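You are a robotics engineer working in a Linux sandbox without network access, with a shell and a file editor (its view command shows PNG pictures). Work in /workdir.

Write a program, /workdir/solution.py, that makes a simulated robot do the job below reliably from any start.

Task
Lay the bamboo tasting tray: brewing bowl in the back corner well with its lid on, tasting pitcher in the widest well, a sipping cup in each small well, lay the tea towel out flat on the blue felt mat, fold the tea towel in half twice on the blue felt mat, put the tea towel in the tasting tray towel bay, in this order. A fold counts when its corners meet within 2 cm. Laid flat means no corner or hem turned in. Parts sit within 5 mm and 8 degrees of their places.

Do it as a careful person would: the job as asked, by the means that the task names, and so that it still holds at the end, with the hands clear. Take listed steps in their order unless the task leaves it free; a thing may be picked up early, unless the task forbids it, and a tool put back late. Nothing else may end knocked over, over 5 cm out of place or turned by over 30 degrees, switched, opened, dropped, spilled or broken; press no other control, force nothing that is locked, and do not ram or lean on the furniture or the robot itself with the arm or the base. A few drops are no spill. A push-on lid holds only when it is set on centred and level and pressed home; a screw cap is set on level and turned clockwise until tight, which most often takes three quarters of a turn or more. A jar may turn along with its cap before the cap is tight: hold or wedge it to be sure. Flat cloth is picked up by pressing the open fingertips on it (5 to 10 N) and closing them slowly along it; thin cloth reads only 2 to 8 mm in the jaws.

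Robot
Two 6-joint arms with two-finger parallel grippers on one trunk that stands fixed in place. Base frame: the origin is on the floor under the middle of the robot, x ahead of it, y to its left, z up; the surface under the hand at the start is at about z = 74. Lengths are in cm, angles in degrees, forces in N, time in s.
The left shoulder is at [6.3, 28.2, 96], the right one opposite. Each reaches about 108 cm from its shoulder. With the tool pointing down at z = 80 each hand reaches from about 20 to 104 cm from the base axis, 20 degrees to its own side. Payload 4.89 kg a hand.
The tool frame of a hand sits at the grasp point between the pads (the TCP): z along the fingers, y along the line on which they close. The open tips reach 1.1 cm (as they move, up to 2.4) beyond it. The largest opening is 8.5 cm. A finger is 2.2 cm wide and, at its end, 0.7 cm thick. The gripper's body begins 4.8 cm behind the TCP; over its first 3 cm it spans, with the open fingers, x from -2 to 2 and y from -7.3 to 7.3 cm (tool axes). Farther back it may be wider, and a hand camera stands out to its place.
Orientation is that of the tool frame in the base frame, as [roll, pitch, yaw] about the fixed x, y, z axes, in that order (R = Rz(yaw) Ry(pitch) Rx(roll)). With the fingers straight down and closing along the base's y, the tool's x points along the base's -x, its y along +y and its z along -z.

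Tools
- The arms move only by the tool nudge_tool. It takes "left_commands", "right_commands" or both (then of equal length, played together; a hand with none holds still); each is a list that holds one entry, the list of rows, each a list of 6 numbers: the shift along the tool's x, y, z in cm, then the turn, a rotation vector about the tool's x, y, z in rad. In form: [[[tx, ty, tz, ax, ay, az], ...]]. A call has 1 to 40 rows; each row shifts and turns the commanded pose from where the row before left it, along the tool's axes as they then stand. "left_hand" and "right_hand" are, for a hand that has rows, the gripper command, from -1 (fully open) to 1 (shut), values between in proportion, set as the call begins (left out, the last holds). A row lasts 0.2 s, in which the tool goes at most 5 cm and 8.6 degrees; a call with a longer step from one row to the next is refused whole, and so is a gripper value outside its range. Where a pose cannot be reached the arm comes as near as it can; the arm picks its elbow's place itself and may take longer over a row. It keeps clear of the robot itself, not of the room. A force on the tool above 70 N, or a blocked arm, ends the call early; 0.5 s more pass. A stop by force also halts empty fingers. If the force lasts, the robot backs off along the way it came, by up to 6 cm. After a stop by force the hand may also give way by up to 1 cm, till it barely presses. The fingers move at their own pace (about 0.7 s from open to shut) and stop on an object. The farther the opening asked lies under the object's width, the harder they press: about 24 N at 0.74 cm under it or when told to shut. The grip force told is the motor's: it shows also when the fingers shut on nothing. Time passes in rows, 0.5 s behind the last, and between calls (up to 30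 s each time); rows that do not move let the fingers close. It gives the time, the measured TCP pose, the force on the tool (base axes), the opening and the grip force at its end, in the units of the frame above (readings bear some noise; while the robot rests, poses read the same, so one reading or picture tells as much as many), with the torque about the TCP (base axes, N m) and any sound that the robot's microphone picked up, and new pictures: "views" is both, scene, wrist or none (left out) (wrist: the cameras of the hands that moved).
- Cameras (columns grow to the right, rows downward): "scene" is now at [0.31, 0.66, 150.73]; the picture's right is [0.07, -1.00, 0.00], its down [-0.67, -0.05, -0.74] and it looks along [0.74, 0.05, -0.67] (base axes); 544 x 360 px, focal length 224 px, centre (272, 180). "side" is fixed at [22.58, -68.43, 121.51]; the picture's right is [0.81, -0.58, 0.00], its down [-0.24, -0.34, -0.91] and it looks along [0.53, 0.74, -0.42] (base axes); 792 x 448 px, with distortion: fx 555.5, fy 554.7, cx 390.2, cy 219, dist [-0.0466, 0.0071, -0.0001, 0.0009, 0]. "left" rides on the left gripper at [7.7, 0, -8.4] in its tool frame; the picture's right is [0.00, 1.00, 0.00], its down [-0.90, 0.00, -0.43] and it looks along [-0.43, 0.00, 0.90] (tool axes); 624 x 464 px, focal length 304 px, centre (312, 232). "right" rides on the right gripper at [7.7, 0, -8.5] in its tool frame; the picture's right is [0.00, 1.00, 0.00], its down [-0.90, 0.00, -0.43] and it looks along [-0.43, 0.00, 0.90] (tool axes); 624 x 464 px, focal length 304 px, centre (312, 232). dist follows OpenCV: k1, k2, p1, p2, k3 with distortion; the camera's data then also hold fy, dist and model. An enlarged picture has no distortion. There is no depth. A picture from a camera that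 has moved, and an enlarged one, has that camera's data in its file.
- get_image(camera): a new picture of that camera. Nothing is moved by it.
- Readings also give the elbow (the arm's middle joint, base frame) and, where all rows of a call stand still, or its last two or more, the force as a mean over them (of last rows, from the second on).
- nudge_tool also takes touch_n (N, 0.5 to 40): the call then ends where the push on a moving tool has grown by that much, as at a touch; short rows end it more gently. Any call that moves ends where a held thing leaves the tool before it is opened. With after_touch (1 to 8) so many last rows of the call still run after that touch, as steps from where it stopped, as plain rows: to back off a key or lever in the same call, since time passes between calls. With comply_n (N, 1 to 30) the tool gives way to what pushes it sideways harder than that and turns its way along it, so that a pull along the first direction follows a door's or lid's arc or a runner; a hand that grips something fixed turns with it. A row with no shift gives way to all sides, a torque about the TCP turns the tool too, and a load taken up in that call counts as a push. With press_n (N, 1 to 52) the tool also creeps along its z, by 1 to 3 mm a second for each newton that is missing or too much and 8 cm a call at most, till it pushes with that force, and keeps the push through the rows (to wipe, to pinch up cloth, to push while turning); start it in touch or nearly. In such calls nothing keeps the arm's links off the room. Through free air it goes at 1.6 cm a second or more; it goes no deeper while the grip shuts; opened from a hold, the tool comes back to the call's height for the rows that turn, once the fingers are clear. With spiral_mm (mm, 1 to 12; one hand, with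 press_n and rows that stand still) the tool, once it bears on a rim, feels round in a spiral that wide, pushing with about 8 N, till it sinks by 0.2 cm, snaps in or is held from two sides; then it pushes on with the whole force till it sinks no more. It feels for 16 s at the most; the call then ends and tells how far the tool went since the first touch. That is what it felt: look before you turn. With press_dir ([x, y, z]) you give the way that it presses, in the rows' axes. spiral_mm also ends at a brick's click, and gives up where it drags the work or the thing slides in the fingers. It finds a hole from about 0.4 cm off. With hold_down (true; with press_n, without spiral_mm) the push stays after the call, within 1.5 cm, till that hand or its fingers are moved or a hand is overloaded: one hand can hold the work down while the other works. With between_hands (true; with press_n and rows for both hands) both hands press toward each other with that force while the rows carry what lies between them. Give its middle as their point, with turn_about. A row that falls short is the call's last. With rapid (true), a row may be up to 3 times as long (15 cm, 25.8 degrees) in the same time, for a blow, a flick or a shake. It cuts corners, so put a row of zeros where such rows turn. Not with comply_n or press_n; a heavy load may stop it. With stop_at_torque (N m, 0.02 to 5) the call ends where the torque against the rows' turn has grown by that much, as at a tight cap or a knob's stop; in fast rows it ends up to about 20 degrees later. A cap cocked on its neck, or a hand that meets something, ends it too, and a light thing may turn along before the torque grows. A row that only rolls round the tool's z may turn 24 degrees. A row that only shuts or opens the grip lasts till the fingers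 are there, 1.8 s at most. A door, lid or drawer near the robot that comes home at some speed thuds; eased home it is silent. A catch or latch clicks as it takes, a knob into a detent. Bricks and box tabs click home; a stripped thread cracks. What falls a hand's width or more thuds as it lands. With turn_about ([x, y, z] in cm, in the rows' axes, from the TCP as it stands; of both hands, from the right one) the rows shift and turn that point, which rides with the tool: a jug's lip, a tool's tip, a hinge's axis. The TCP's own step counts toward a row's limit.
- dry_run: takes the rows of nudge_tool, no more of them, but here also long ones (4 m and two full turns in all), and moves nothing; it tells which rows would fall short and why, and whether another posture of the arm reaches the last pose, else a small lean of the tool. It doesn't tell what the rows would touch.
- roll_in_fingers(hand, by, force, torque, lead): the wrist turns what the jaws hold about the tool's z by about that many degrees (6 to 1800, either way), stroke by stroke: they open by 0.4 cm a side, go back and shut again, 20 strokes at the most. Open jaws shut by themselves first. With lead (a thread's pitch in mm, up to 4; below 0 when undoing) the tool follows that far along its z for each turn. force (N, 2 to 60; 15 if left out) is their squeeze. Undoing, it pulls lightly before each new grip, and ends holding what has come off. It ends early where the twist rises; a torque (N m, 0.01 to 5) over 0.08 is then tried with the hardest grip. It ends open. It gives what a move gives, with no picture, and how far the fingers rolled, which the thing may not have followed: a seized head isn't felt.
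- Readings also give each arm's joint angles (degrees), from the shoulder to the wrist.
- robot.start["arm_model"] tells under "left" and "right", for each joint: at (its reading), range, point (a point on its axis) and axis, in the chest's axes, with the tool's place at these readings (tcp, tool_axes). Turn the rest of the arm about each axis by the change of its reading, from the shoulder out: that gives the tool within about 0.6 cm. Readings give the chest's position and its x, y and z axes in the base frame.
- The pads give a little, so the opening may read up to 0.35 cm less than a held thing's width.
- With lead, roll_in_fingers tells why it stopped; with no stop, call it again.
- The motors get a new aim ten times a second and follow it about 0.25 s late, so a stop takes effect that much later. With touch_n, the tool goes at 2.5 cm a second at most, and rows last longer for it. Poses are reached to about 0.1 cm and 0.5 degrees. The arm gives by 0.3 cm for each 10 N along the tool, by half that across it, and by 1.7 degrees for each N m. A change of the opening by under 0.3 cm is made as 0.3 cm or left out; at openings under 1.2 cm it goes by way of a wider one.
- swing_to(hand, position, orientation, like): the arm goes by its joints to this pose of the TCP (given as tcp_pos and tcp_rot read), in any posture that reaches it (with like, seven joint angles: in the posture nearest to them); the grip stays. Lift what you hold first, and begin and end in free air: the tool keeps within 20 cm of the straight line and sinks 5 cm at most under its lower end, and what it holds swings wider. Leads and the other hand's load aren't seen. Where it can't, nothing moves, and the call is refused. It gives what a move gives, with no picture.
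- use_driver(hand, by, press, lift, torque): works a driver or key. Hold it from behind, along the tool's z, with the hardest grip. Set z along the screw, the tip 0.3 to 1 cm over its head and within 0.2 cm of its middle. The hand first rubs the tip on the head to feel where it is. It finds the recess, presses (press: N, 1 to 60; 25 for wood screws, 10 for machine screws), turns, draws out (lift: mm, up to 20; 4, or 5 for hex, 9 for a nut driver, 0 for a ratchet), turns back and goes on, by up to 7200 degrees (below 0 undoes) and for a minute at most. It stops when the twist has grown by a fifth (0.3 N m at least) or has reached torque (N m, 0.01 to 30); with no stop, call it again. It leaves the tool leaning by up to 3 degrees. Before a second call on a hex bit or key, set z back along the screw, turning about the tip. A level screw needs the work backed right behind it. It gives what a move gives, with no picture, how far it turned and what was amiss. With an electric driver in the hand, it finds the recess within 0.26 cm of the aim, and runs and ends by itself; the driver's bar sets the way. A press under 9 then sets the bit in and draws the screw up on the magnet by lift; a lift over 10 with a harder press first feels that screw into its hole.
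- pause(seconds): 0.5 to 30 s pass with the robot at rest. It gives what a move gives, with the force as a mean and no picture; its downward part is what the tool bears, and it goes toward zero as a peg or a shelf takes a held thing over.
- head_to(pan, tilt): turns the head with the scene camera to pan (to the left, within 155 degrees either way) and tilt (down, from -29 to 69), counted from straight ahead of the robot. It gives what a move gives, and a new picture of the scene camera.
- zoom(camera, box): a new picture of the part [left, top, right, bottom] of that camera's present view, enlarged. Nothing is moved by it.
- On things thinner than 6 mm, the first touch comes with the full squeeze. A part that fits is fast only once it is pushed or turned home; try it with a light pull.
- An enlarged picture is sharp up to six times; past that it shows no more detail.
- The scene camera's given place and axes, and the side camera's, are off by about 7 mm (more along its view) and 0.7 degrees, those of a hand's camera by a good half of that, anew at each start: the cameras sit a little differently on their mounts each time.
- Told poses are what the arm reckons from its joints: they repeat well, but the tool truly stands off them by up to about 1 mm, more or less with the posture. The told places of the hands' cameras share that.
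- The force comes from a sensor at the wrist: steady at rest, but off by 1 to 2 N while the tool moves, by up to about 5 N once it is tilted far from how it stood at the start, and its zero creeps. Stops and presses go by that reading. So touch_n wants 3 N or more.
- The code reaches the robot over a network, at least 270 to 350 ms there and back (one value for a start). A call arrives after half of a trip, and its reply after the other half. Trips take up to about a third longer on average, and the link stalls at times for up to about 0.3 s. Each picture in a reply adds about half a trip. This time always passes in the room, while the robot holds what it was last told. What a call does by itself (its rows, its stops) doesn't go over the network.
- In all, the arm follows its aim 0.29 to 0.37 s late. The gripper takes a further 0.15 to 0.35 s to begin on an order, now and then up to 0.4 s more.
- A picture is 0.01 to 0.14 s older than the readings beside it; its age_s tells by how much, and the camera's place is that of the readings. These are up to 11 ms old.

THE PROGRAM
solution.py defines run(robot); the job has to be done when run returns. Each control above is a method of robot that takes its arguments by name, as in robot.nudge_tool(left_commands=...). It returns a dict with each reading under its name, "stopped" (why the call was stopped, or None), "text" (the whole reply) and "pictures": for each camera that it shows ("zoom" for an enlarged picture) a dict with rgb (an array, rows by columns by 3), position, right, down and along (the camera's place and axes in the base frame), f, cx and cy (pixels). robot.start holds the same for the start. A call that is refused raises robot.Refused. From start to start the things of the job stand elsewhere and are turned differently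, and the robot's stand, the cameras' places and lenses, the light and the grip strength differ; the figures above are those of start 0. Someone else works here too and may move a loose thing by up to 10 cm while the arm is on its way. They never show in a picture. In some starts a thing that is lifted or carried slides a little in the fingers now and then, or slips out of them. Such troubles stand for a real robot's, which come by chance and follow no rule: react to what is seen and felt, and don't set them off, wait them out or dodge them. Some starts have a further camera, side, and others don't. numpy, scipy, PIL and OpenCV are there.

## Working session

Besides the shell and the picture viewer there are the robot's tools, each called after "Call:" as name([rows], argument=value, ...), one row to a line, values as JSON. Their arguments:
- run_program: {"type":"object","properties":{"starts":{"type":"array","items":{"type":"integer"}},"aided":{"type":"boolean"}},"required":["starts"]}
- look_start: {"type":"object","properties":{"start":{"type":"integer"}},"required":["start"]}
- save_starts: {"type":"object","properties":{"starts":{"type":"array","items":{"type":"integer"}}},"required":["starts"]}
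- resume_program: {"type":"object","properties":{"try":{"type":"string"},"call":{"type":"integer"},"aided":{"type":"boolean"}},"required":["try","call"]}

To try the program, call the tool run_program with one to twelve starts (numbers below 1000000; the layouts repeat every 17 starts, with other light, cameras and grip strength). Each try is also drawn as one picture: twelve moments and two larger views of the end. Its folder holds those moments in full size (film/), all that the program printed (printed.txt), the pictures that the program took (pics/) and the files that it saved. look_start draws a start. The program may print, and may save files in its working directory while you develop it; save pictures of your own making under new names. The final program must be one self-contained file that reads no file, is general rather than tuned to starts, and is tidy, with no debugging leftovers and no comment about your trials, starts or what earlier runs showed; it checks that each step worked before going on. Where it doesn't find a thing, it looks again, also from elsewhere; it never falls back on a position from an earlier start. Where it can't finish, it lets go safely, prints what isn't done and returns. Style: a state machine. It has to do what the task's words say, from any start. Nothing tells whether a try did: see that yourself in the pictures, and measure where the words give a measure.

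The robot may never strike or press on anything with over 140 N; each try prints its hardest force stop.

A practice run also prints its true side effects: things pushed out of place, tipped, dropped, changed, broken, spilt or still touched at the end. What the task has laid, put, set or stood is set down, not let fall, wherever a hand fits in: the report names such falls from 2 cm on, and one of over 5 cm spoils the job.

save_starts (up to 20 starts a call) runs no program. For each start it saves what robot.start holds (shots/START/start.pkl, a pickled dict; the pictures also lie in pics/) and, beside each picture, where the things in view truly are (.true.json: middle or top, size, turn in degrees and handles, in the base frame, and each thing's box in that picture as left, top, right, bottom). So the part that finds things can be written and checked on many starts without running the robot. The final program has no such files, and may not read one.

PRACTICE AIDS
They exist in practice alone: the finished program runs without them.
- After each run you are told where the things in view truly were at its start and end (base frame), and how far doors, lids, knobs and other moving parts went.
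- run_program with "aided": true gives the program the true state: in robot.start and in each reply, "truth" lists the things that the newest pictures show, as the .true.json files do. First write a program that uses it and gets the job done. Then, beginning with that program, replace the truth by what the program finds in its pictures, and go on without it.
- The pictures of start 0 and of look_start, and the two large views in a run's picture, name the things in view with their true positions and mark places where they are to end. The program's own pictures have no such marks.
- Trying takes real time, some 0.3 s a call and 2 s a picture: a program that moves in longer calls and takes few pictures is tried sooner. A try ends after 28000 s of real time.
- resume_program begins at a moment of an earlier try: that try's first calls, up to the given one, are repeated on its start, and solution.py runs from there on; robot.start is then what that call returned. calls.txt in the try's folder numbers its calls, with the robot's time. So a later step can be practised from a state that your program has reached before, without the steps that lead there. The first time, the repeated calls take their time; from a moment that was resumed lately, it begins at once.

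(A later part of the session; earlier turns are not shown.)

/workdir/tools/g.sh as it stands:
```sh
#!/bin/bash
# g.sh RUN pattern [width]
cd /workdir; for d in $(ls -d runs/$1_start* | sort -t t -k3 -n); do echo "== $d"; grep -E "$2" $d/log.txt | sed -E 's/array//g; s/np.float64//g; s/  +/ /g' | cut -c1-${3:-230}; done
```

```bash
cd /workdir && grep -n -i -B3 -A22 "def clamp\|walk" dev/e18.py | head -120; ls runs | sed 's/_start.*//' | uniq -c | tail -14; tools/g.sh 035 "^CLAMP" 330 | head -50
```

```text
34-        K[h]=np.polyval(np.polyfit(xs,ys,1),edge-1) if len(xs)>5 else ys[-1]
35-        V[h]=edge-O[np.abs(O[:,1]-(K[h]-SIDE[h]*2.3))<1.1,0].min()
36-    return K,V
37:def clamp(r,c,t,name,walk,lean=-75,o=6.,want=2.8):
38-    b=c.body; edge=c.mat.centre[0]+TABLE_FRONT; K,V=overhangs(c,t)
39-    ys={h:K[h]-SIDE[h]*2.3 for h in HANDS}; L=lambda x,z,ln=lean: lower_tip(c,ys,edge+x,TABLE_Z+z,ln,o)
40-    b.travel_both(L(-4,10,lean/2),opening=o)
41-    why=b.move(as_paths([L(-4.2,0),L(-3.2,-3.3)]),step=3.)
42-    if why: log('SHORT',why,b.state['text'][-400:])
43-    log('IN',b.move(as_paths([L(-.55,-3.3),L(-.55,.9)]),step=1.,touch_n=8)); jaws(r,name+'open',['right'])
44-    b.hold(HANDS,rows=2,opening=0.); grab(c,name); r.get_image(camera='right'); log('HELD',own(r).tolist(),V)
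45-    b.shift(HANDS,np.array([-.6,0,-1.3]),step=.7)
46-    bite={h:V[h]-.7 for h in HANDS}; more={h:float(np.clip(want-bite[h],0,2.)) for h in HANDS}
47:    for hs in ([['right'],['left']] if walk else [HANDS]):
48-        b.hold(hs,opening=1.4); b.move({h:[(b.position(h)+more[h]*b.rotation(h)[:,2],b.rotation(h))] for h in hs},step=.5); b.hold(hs,rows=2,opening=0.)
49-    grab(c,name+'deep'); jaws(r,name+'deep',['right']); log('DEEP',own(r).tolist(),more)
50-    return K,{h:bite[h]+more[h] for h in HANDS}
51-def slide_out(c):
52-    b=c.body; b.hold(HANDS,rows=2,opening=1.5)
53-    b.move({h:[(b.position(h)+d,b.rotation(h)) for d in ((-3.6,0,.4),(-5,0,3),(-5,0,9))] for h in HANDS},step=1.)
54:def fold_two(r,c,t,length,walk):
55-    b=c.body; edge=c.mat.centre[0]+TABLE_FRONT
56:    K,bite=clamp(r,c,t,'f1',walk); pts={h:c.tips(h)[:2] for h in HANDS}; free=length-np.mean(list(bite.values())); half=free-length/2; log('BITE',bite)
57-    off={h:np.array([bite[h]-.3,pts[h][1]-K[h]]) for h in HANDS}; mid=np.mean([p[0] for p in pts.values()])
58-    at=lambda x,z,ln: both(c,{h:np.array([x+bite[h]*0,pts[h][1]]) for h in HANDS},z,ln)
59-    c.carry([at(edge+2,5,-70),at(edge+5,15,-35),at(edge+7,free+2.5,0),at(edge+4.5,free+1.5,0)],step=2.); r.get_image(camera='right'); log('HANG',own(r).tolist(),[round(c.tips(h)[2],1) for h in HANDS])
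60-    c.carry([at(edge+8,free-3,0),at(edge+free,11,8),at(edge+free+3.,10,8),at(edge+free-2.5,half-.5,-5)],step=1.5)
61-    c.views=[b.look(h) for h in HANDS]; t=Towel(c.views,np.array([edge+15,pts['left'][1]-5])); B=near_end(t,6); log('MID',B,off,gaps(r))
62-    G={h:B[h]+off[h] for h in HANDS}; mid=(G['left']+G['right'])/2; span=dist(pts['left'],pts['right']); line=heading(G['left']-G['right'])
63-    A=lambda back,z,ln: c.abreast(mid+back*direction(line-90),z,span,TT,line,ln,SP)
64-    c.carry([A(half*.45,half*.72,-25),A(1.6,4.2,-48),A(.1,1.9,-62)],step=1.2); slide_out(c)
65-def push(r,c,t,by,kind):
66-    b=c.body; O=t.outline; y=t.centre[1]
67-    far=lambda y: np.percentile(O[(np.abs(O[:,1]-y)<1)&(O[:,0]>t.centre[0]),0],80)
68-    if kind in('one','lean'):
69-        G_['j'].park('left'); o=MAX_OPENING; xs=[far(y+4.6),far(y-4.6)]; yaw=heading((xs[0]-xs[1],9.2))-90; ln=0 if kind=='one' else 20
70-        def P(d,z,s=0):
71-            pose=by_tips(np.array([np.mean(xs)+1.1+d-s*np.mean(list(by.values())),y,0]),tool_down(yaw*(1-s),ln),o)
72-            return {'right':raised(pose,MAT_Z+z-gripper_points(*pose,o)[:,2].min())}
73-    else:
74-        o,ln=(0.,-15) if kind=='two' else (0.,5)
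75-        def P(d,z,s=0):
76-            out=both(c,{h:np.array([far(y+4.2*SIDE[h])+.8+d-s*by[h],y+4.2*SIDE[h]]) for h in HANDS},0,ln)
77-            return {h:raised(p,MAT_Z+z-gripper_points(*p,o)[:,2].min()) for h,p in out.items()}
78-    if len(P(0,0))==1: b.travel('right',P(1.6,5)['right'],opening=o)
79-    else: b.travel_both(P(1.6,5),opening=o)
80-    b.move(as_paths([P(1.6,1.)]),step=2); b.move(as_paths([P(1.6,.08)]),step=.4,touch_n=3)
81-    b.move(as_paths([P(0,.1),P(0,.1,.5)]),step=.6); side(r,'push',(t.centre[0]-4,y,75.5)); b.move(as_paths([P(0,.1,1)]),step=.6); b.move(as_paths([P(2,.5,1),P(2,7,1)]),step=1.5)
82:def stow(r,c,j,t,kind,walk):
83-    b=c.body; edge=c.mat.centre[0]+TABLE_FRONT; length=t.box.size[0]-.3
84-    for k in range(3):
85-        K,V=overhangs(c,t); log('OVER',V)
86-        if min(V.values())>1.7: break
87-        push(r,c,t,{h:2.4-V[h]+.8 for h in HANDS},kind)
88-        t=c.look(np.array([edge+2,t.centre[1]])); snap(r,c,t,'pushed',half=(28,22)); log('GAPSp',gaps(r),own(r).tolist())
89:    K,bite=clamp(r,c,t,'bay',walk); pts={h:c.tips(h)[:2] for h in HANDS}; free=length-np.mean(list(bite.values())); span=dist(pts['left'],pts['right'])
90-    at=lambda x,z,ln: both(c,{h:np.array([x,pts[h][1]]) for h in HANDS},z,ln)
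91-    bay=bay_of(true_tray(r)); A=lambda x,z,ln: c.abreast(bay.at(x,0),z,span,TT,bay.yaw+90,ln,{'left':4,'right':20}); end=length/2-free+.5
92-    c.carry([at(edge+2,5,-70),at(edge+6,free+5,-15),A(7,free+5,-10),A(7,free+2,-10)],step=2.); side(r,'bayhang',(*bay.at(7,0),82)); log('HANG2',own(r).tolist(),gaps(r))
93-    c.carry([A(6,free+.4,-15),A(3,free-2.5,-25),A(end+1.8,4.5,-45),A(end,2.5,-52)],step=1.2); slide_out(c)
94-    t=c.look(bay.centre,BAY_Z+.5); snap(r,c,t,'bay',at=bay.centre,half=(28,22)); log('GAPS2',gaps(r),bay.local(own(r)).round(1).tolist())
95-def regrip(r,c,t,by):
96-    b=c.body; q=t.quad; u=unit(q[1]-q[2]); n=-outward(u); T={'left':180,'right':180}
97-    P={h:c.pinch_on_rim(h,t,p,n,heading(-u)+180,3.0,.6) for h,p in (('left',q[2]+1.9*u),('right',q[1]-1.9*u))}
98-    hover(c,P); c.take(P); grab(c,'re'); b.shift(HANDS,.4*UP,step=.5); b.shift(HANDS,np.array([-by,0,0]),step=1.); let_out(c,HANDS)
99-def run2(robot):
100-    v=which(robot); r,j,b,c=setup(robot); G_.update(r=r,c=c,j=j); r.head_to(pan=-4,tilt=48)
101:    mode=['keep','keep','regrip'][v%3]; kind=['one','lean','two','back'][v%4]; walk=v//2%2==0 if v<4 or v>7 else v%2==0
102:    log("VARIANT",mode,kind,'walk' if walk else 'adv'); edge=c.mat.centre[0]+TABLE_FRONT
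103-    t=spread(r,c)
104-    if not isflat(t): return
105-    length=t.sides[0]+.8
106-    E=fold_one(r,c,t)
107-    if mode=='keep': b.shift(HANDS,np.array([edge-3.0+1.6-c.tips('left')[0],0,0]),step=1.)
108-    let_out(c,HANDS)
109-    if mode!='keep':
110-        t=c.look(c.mat.centre); log('GAPS0',gaps(r)); regrip(r,c,t,t.quad[2:,0].mean()-(edge-2.8))
111-    t=c.look(np.array([edge+6,c.mat.centre[1]])); snap(r,c,t,'edge',half=(28,22)); log('GAPS0b',gaps(r))
112:    fold_two(r,c,t,length,walk)
113-    t=c.look(c.mat.centre-(7,0)); snap(r,c,t,'fold1',half=(28,22)); log('GAPS1',gaps(r),own(r).tolist())
114:    stow(r,c,j,t,kind,walk)
     12 022
     12 023
      9 024
     12 025
     12 026
     12 027
      2 028
     12 029
     12 030
     12 031
     12 032
     12 033
      1 034
     12 035
== runs/035_start0
CLAMP [0.23, 0.29] [3.34 3. ] HELD [[57.5, -12.4, 78.0], [83.2, -11.8, 74.5], [83.7, -11.5, 74.6], [58.9, -12.4, 77.7]] [59.19 -0.97 77.66] [ 59.15 -10.41 77.68]
CLAMP [0.41, 0.41] [4.16 3.76] HELD [[57.1, -12.0, 78.5], [58.6, -12.0, 78.2], [58.6, -11.9, 78.1], [58.5, -11.9, 78.4]] [59.48 -0.06 78.01] [ 59.48 -10.02 78.02]
== runs/035_start1
CLAMP [0.24, 0.29] [3.52 3.07] HELD [[57.3, -12.4, 78.2], [83.0, -11.7, 74.5], [83.2, -11.6, 74.6], [57.8, -12.2, 78.2]] [59.25 -0.54 77.7 ] [59.32 -9.73 77.79]
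CLAMP [0.41, 0.43] [3.95 3.79] HELD [[56.1, -11.9, 78.6], [57.8, -12.3, 78.3], [57.8, -12.3, 78.2], [56.5, -11.7, 78.8]] [59.42 -0.03 77.85] [ 59.46 -10.19 77.92]
== runs/035_start2
CLAMP [0.23, 0.23] [3.24 3.12] HELD [[57.7, -12.3, 78.0], [83.2, -12.1, 74.5], [83.3, -12.2, 74.7], [57.9, -12.2, 78.1]] [59.15 -0.72 77.67] [ 59.22 -10.42 77.63]
CLAMP [0.35, 0.39] [3.71 3.75] HELD [[57.1, -11.7, 78.5], [57.8, -11.9, 78.2], [57.7, -12.0, 78.2], [57.5, -11.8, 78.5]] [59.4 0.11 77.89] [59.38 -9.99 77.86]
== runs/035_start3
CLAMP [0.24, 0.24] [3.43 2.95] HELD [[57.8, -12.5, 78.0], [83.3, -11.5, 74.5], [83.7, -11.2, 74.6], [58.5, -12.3, 78.0]] [59.2 -0.45 77.75] [59.24 -9.87 77.67]
CLAMP [0.36, 0.39] [4.36 3.79] HELD [[57.7, -12.3, 78.6], [59.0, -12.1, 78.3], [58.8, -12.0, 78.2], [58.5, -12.1, 78.6]] [59.56 -0.28 78.07] [ 59.61 -10.04 78.1 ]
== runs/035_start4
CLAMP [0.25, 0.28] [3.32 3.16] HELD [[57.5, -12.3, 78.1], [83.2, -11.7, 74.5], [83.4, -11.5, 74.6], [57.9, -12.1, 78.1]] [59.24 -0.66 77.6 ] [59.22 -9.78 77.65]
CLAMP [0.37, 0.43] [4.16 4.18] HELD [[56.3, -12.1, 78.9], [57.6, -12.0, 78.4], [57.7, -11.9, 78.3], [56.6, -12.0, 78.9]] [59.6 0.16 78.04] [59.59 -9.77 77.94]
== runs/035_start5
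CLAMP [0.24, 0.24] [3.3 3.05] HELD [[57.4, -12.3, 78.0], [83.1, -11.7, 74.5], [83.5, -11.3, 74.6], [58.0, -11.7, 77.9]] [59.27 -0.4 77.67] [59.36 -9.69 77.62]
CLAMP [0.35, 0.4] [4.14 3.79] HELD [[56.4, -12.1, 78.7], [57.8, -11.7, 78.4], [57.8, -11.6, 78.3], [57.1, -11.7, 78.8]] [59.67 0.14 77.95] [59.67 -9.71 77.98]
== runs/035_start6
CLAMP [0.24, 0.24] [3.19 3.2 ] HELD [[57.8, -12.4, 78.0], [83.6, -11.2, 74.5], [84.0, -11.0, 74.6], [58.5, -12.5, 77.9]] [59.2 -0.65 77.68] [59.25 -9.88 77.64]
CLAMP [0.36, 0.41] [4.12 3.94] HELD [[57.6, -12.7, 78.6], [58.8, -12.5, 78.2], [58.6, -12.5, 78.2], [58.5, -12.7, 78.5]] [59.59 -0.63 78.05] [ 59.56 -10.63 78.05]
== runs/035_start7
CLAMP [0.29, 0.29] [3.26 3.05] HELD [[57.6, -12.5, 78.0], [83.4, -11.6, 74.5], [83.7, -11.6, 74.7], [58.4, -12.5, 77.9]] [59.12 -0.75 77.67] [ 59.18 -10.34 77.61]
CLAMP [0.41, 0.41] [3.99 3.86] HELD [[57.2, -12.6, 78.5], [58.5, -12.5, 78.1], [58.4, -12.4, 78.1], [58.3, -12.5, 78.4]] [59.5 -0.67 77.93] [ 59.46 -10.48 77.92]
== runs/035_start8
CLAMP [0.25, 0.29] [3.23 3.13] HELD [[57.5, -12.5, 78.1], [83.1, -12.0, 74.5], [83.4, -11.9, 74.6], [58.2, -12.3, 78.0]] [59.28 -0.8 77.68] [59.2 -9.9 77.68]
CLAMP [0.4, 0.43] [3.81 3.89] HELD [[56.6, -11.9, 78.7], [57.9, -11.8, 78.3], [57.9, -11.8, 78.2], [57.1, -11.7, 78.7]] [59.47 0.14 77.81] [59.43 -9.94 77.93]
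== runs/035_start9
CLAMP [0.23, 0.23] [3. 3.29] HELD [[57.3, -10.9, 78.3], [57.5, -11.1, 78.1], [85.1, -11.2, 74.5], [84.8, -11.2, 75.5]] [59.28 -0.26 77.64] [59.24 -8.42 77.65]
== runs/035_start10
CLAMP [0.25, 0.25] [3.48 3.26] HELD [[57.4, -12.4, 78.3], [83.0, -12.4, 74.5], [83.5, -12.4, 74.7], [58.1, -12.1, 78.2]] [59.26 -0.79 77.75] [ 59.21 -10.15 77.8 ]
CLAMP [0.36, 0.4] [3.89 3.59] HELD [[57.4, -13.1, 78.5], [58.5, -13.1, 78.1], [58.3, -13.1, 78.0], [58.5, -12.9, 78.3]] [59.42 -1.13 77.84] [ 59.42 -10.89 77.82]
== runs/035_start11
CLAMP [0.23, 0.27] [3.46 3.32] HELD [[57.6, -12.4, 78.1], [83.1, -11.9, 74.5], [83.2, -11.9, 74.6], [58.0, -12.3, 78.1]] [59.19 -0.64 77.74] [59.14 -9.9 77.71]
CLAMP [0.39, 0.43] [3.71 3.68] HELD [[57.2, -11.7, 78.4], [57.9, -11.8, 78.2], [57.9, -11.8, 78.1], [57.7, -11.4, 78.4]] [59.32 0.25 77.71] [ 59.27 -10.11 77.82]
```

```bash
cd /workdir && grep -l "left the fingers\|slid in the fingers\|left the tool\|leaves the tool" runs/*/log.txt runs/*/printed.txt 2>/dev/null; echo; grep -h "PRINT" runs/01[0-5]*/log.txt runs/030*/log.txt | cut -c1-110 | sort | uniq -c | sort -rn | head -30; echo; grep -H "MOVED" runs/01[0-5]*/log.txt runs/030*/log.txt | awk '$NF>15' | cut -c1-160 | head -30
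```

```text
runs/004_start0/log.txt
runs/005_start1/log.txt
runs/006_start1/log.txt
runs/007_start0/log.txt
runs/007_start1/log.txt
runs/008_start1/log.txt
runs/014_start48/log.txt
runs/015_start52/log.txt
runs/016_start1/log.txt
runs/016_start3/log.txt
runs/016_start4/log.txt
runs/017_start10/log.txt
runs/017_start11/log.txt
runs/017_start4/log.txt
runs/017_start5/log.txt
runs/019_start3/log.txt
runs/020_start0/log.txt
runs/020_start4/log.txt
runs/023_start6/log.txt
runs/024_start0/log.txt
runs/024_start1/log.txt
runs/024_start2/log.txt
runs/024_start3/log.txt
runs/024_start4/log.txt
runs/024_start5/log.txt
runs/024_start7/log.txt
runs/025_start11/log.txt
runs/025_start3/log.txt
runs/025_start7/log.txt
runs/025_start9/log.txt
runs/026_start0/log.txt
runs/026_start11/log.txt
runs/026_start3/log.txt
runs/026_start9/log.txt
runs/028_start7/log.txt
runs/029_start2/log.txt

     48 PRINT inspect_tray: the tray is not to be seen
     20 PRINT Not done: lay the towel out flat; fold the towel twice; put the towel in the bay
     14 PRINT The tray is no longer where it was.
     13 PRINT inspect_tray: the tasting pitcher is not to be seen
      8 PRINT inspect_tray: the brewing bowl is not to be seen
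      7 PRINT Not done: lay the tea things in the tray; lay the towel out flat; fold the towel twice; put the towel in
      7 PRINT Done.
      4 PRINT take_thing: no way to take the sipping cup
      3 PRINT Not done: lay the towel out flat on the mat; fold the towel in half; fold it in half again; put it in th
      2 PRINT stow_square: the fingers did not catch all layers
      1 PRINT seat_thing: stopped in row 4 (left hand): the held thing left the tool; the commanded pose is now the me
      1 PRINT carry_thing: stopped in row 6 (left hand): the held thing left the tool; the commanded pose is now the m
      1 PRINT calibrate_cameras: the mat's outline is not clear
      1 PRINT Not done: put it in the bay
      1 PRINT Not done: lay the tea things in the tray; lay the towel out flat on the mat; fold the towel in half; fol

runs/014_start41/log.txt:      MOVED sipping cup [68.5, 41.6, 77.0] 109.0 16
runs/014_start42/log.txt:      MOVED tasting pitcher [80.0, 37.1, 79.3] 5.0 52
runs/014_start42/log.txt:      MOVED tasting pitcher [79.9, 38.1, 79.1] 5.0 52
runs/014_start42/log.txt:      MOVED tasting pitcher [79.9, 38.1, 78.5] 5.0 52
runs/014_start42/log.txt:      MOVED tasting pitcher [79.9, 37.6, 78.4] 0.0 45
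runs/015_start52/log.txt:      MOVED tasting pitcher [88.8, 27.0, 76.5] -84.0 89
```

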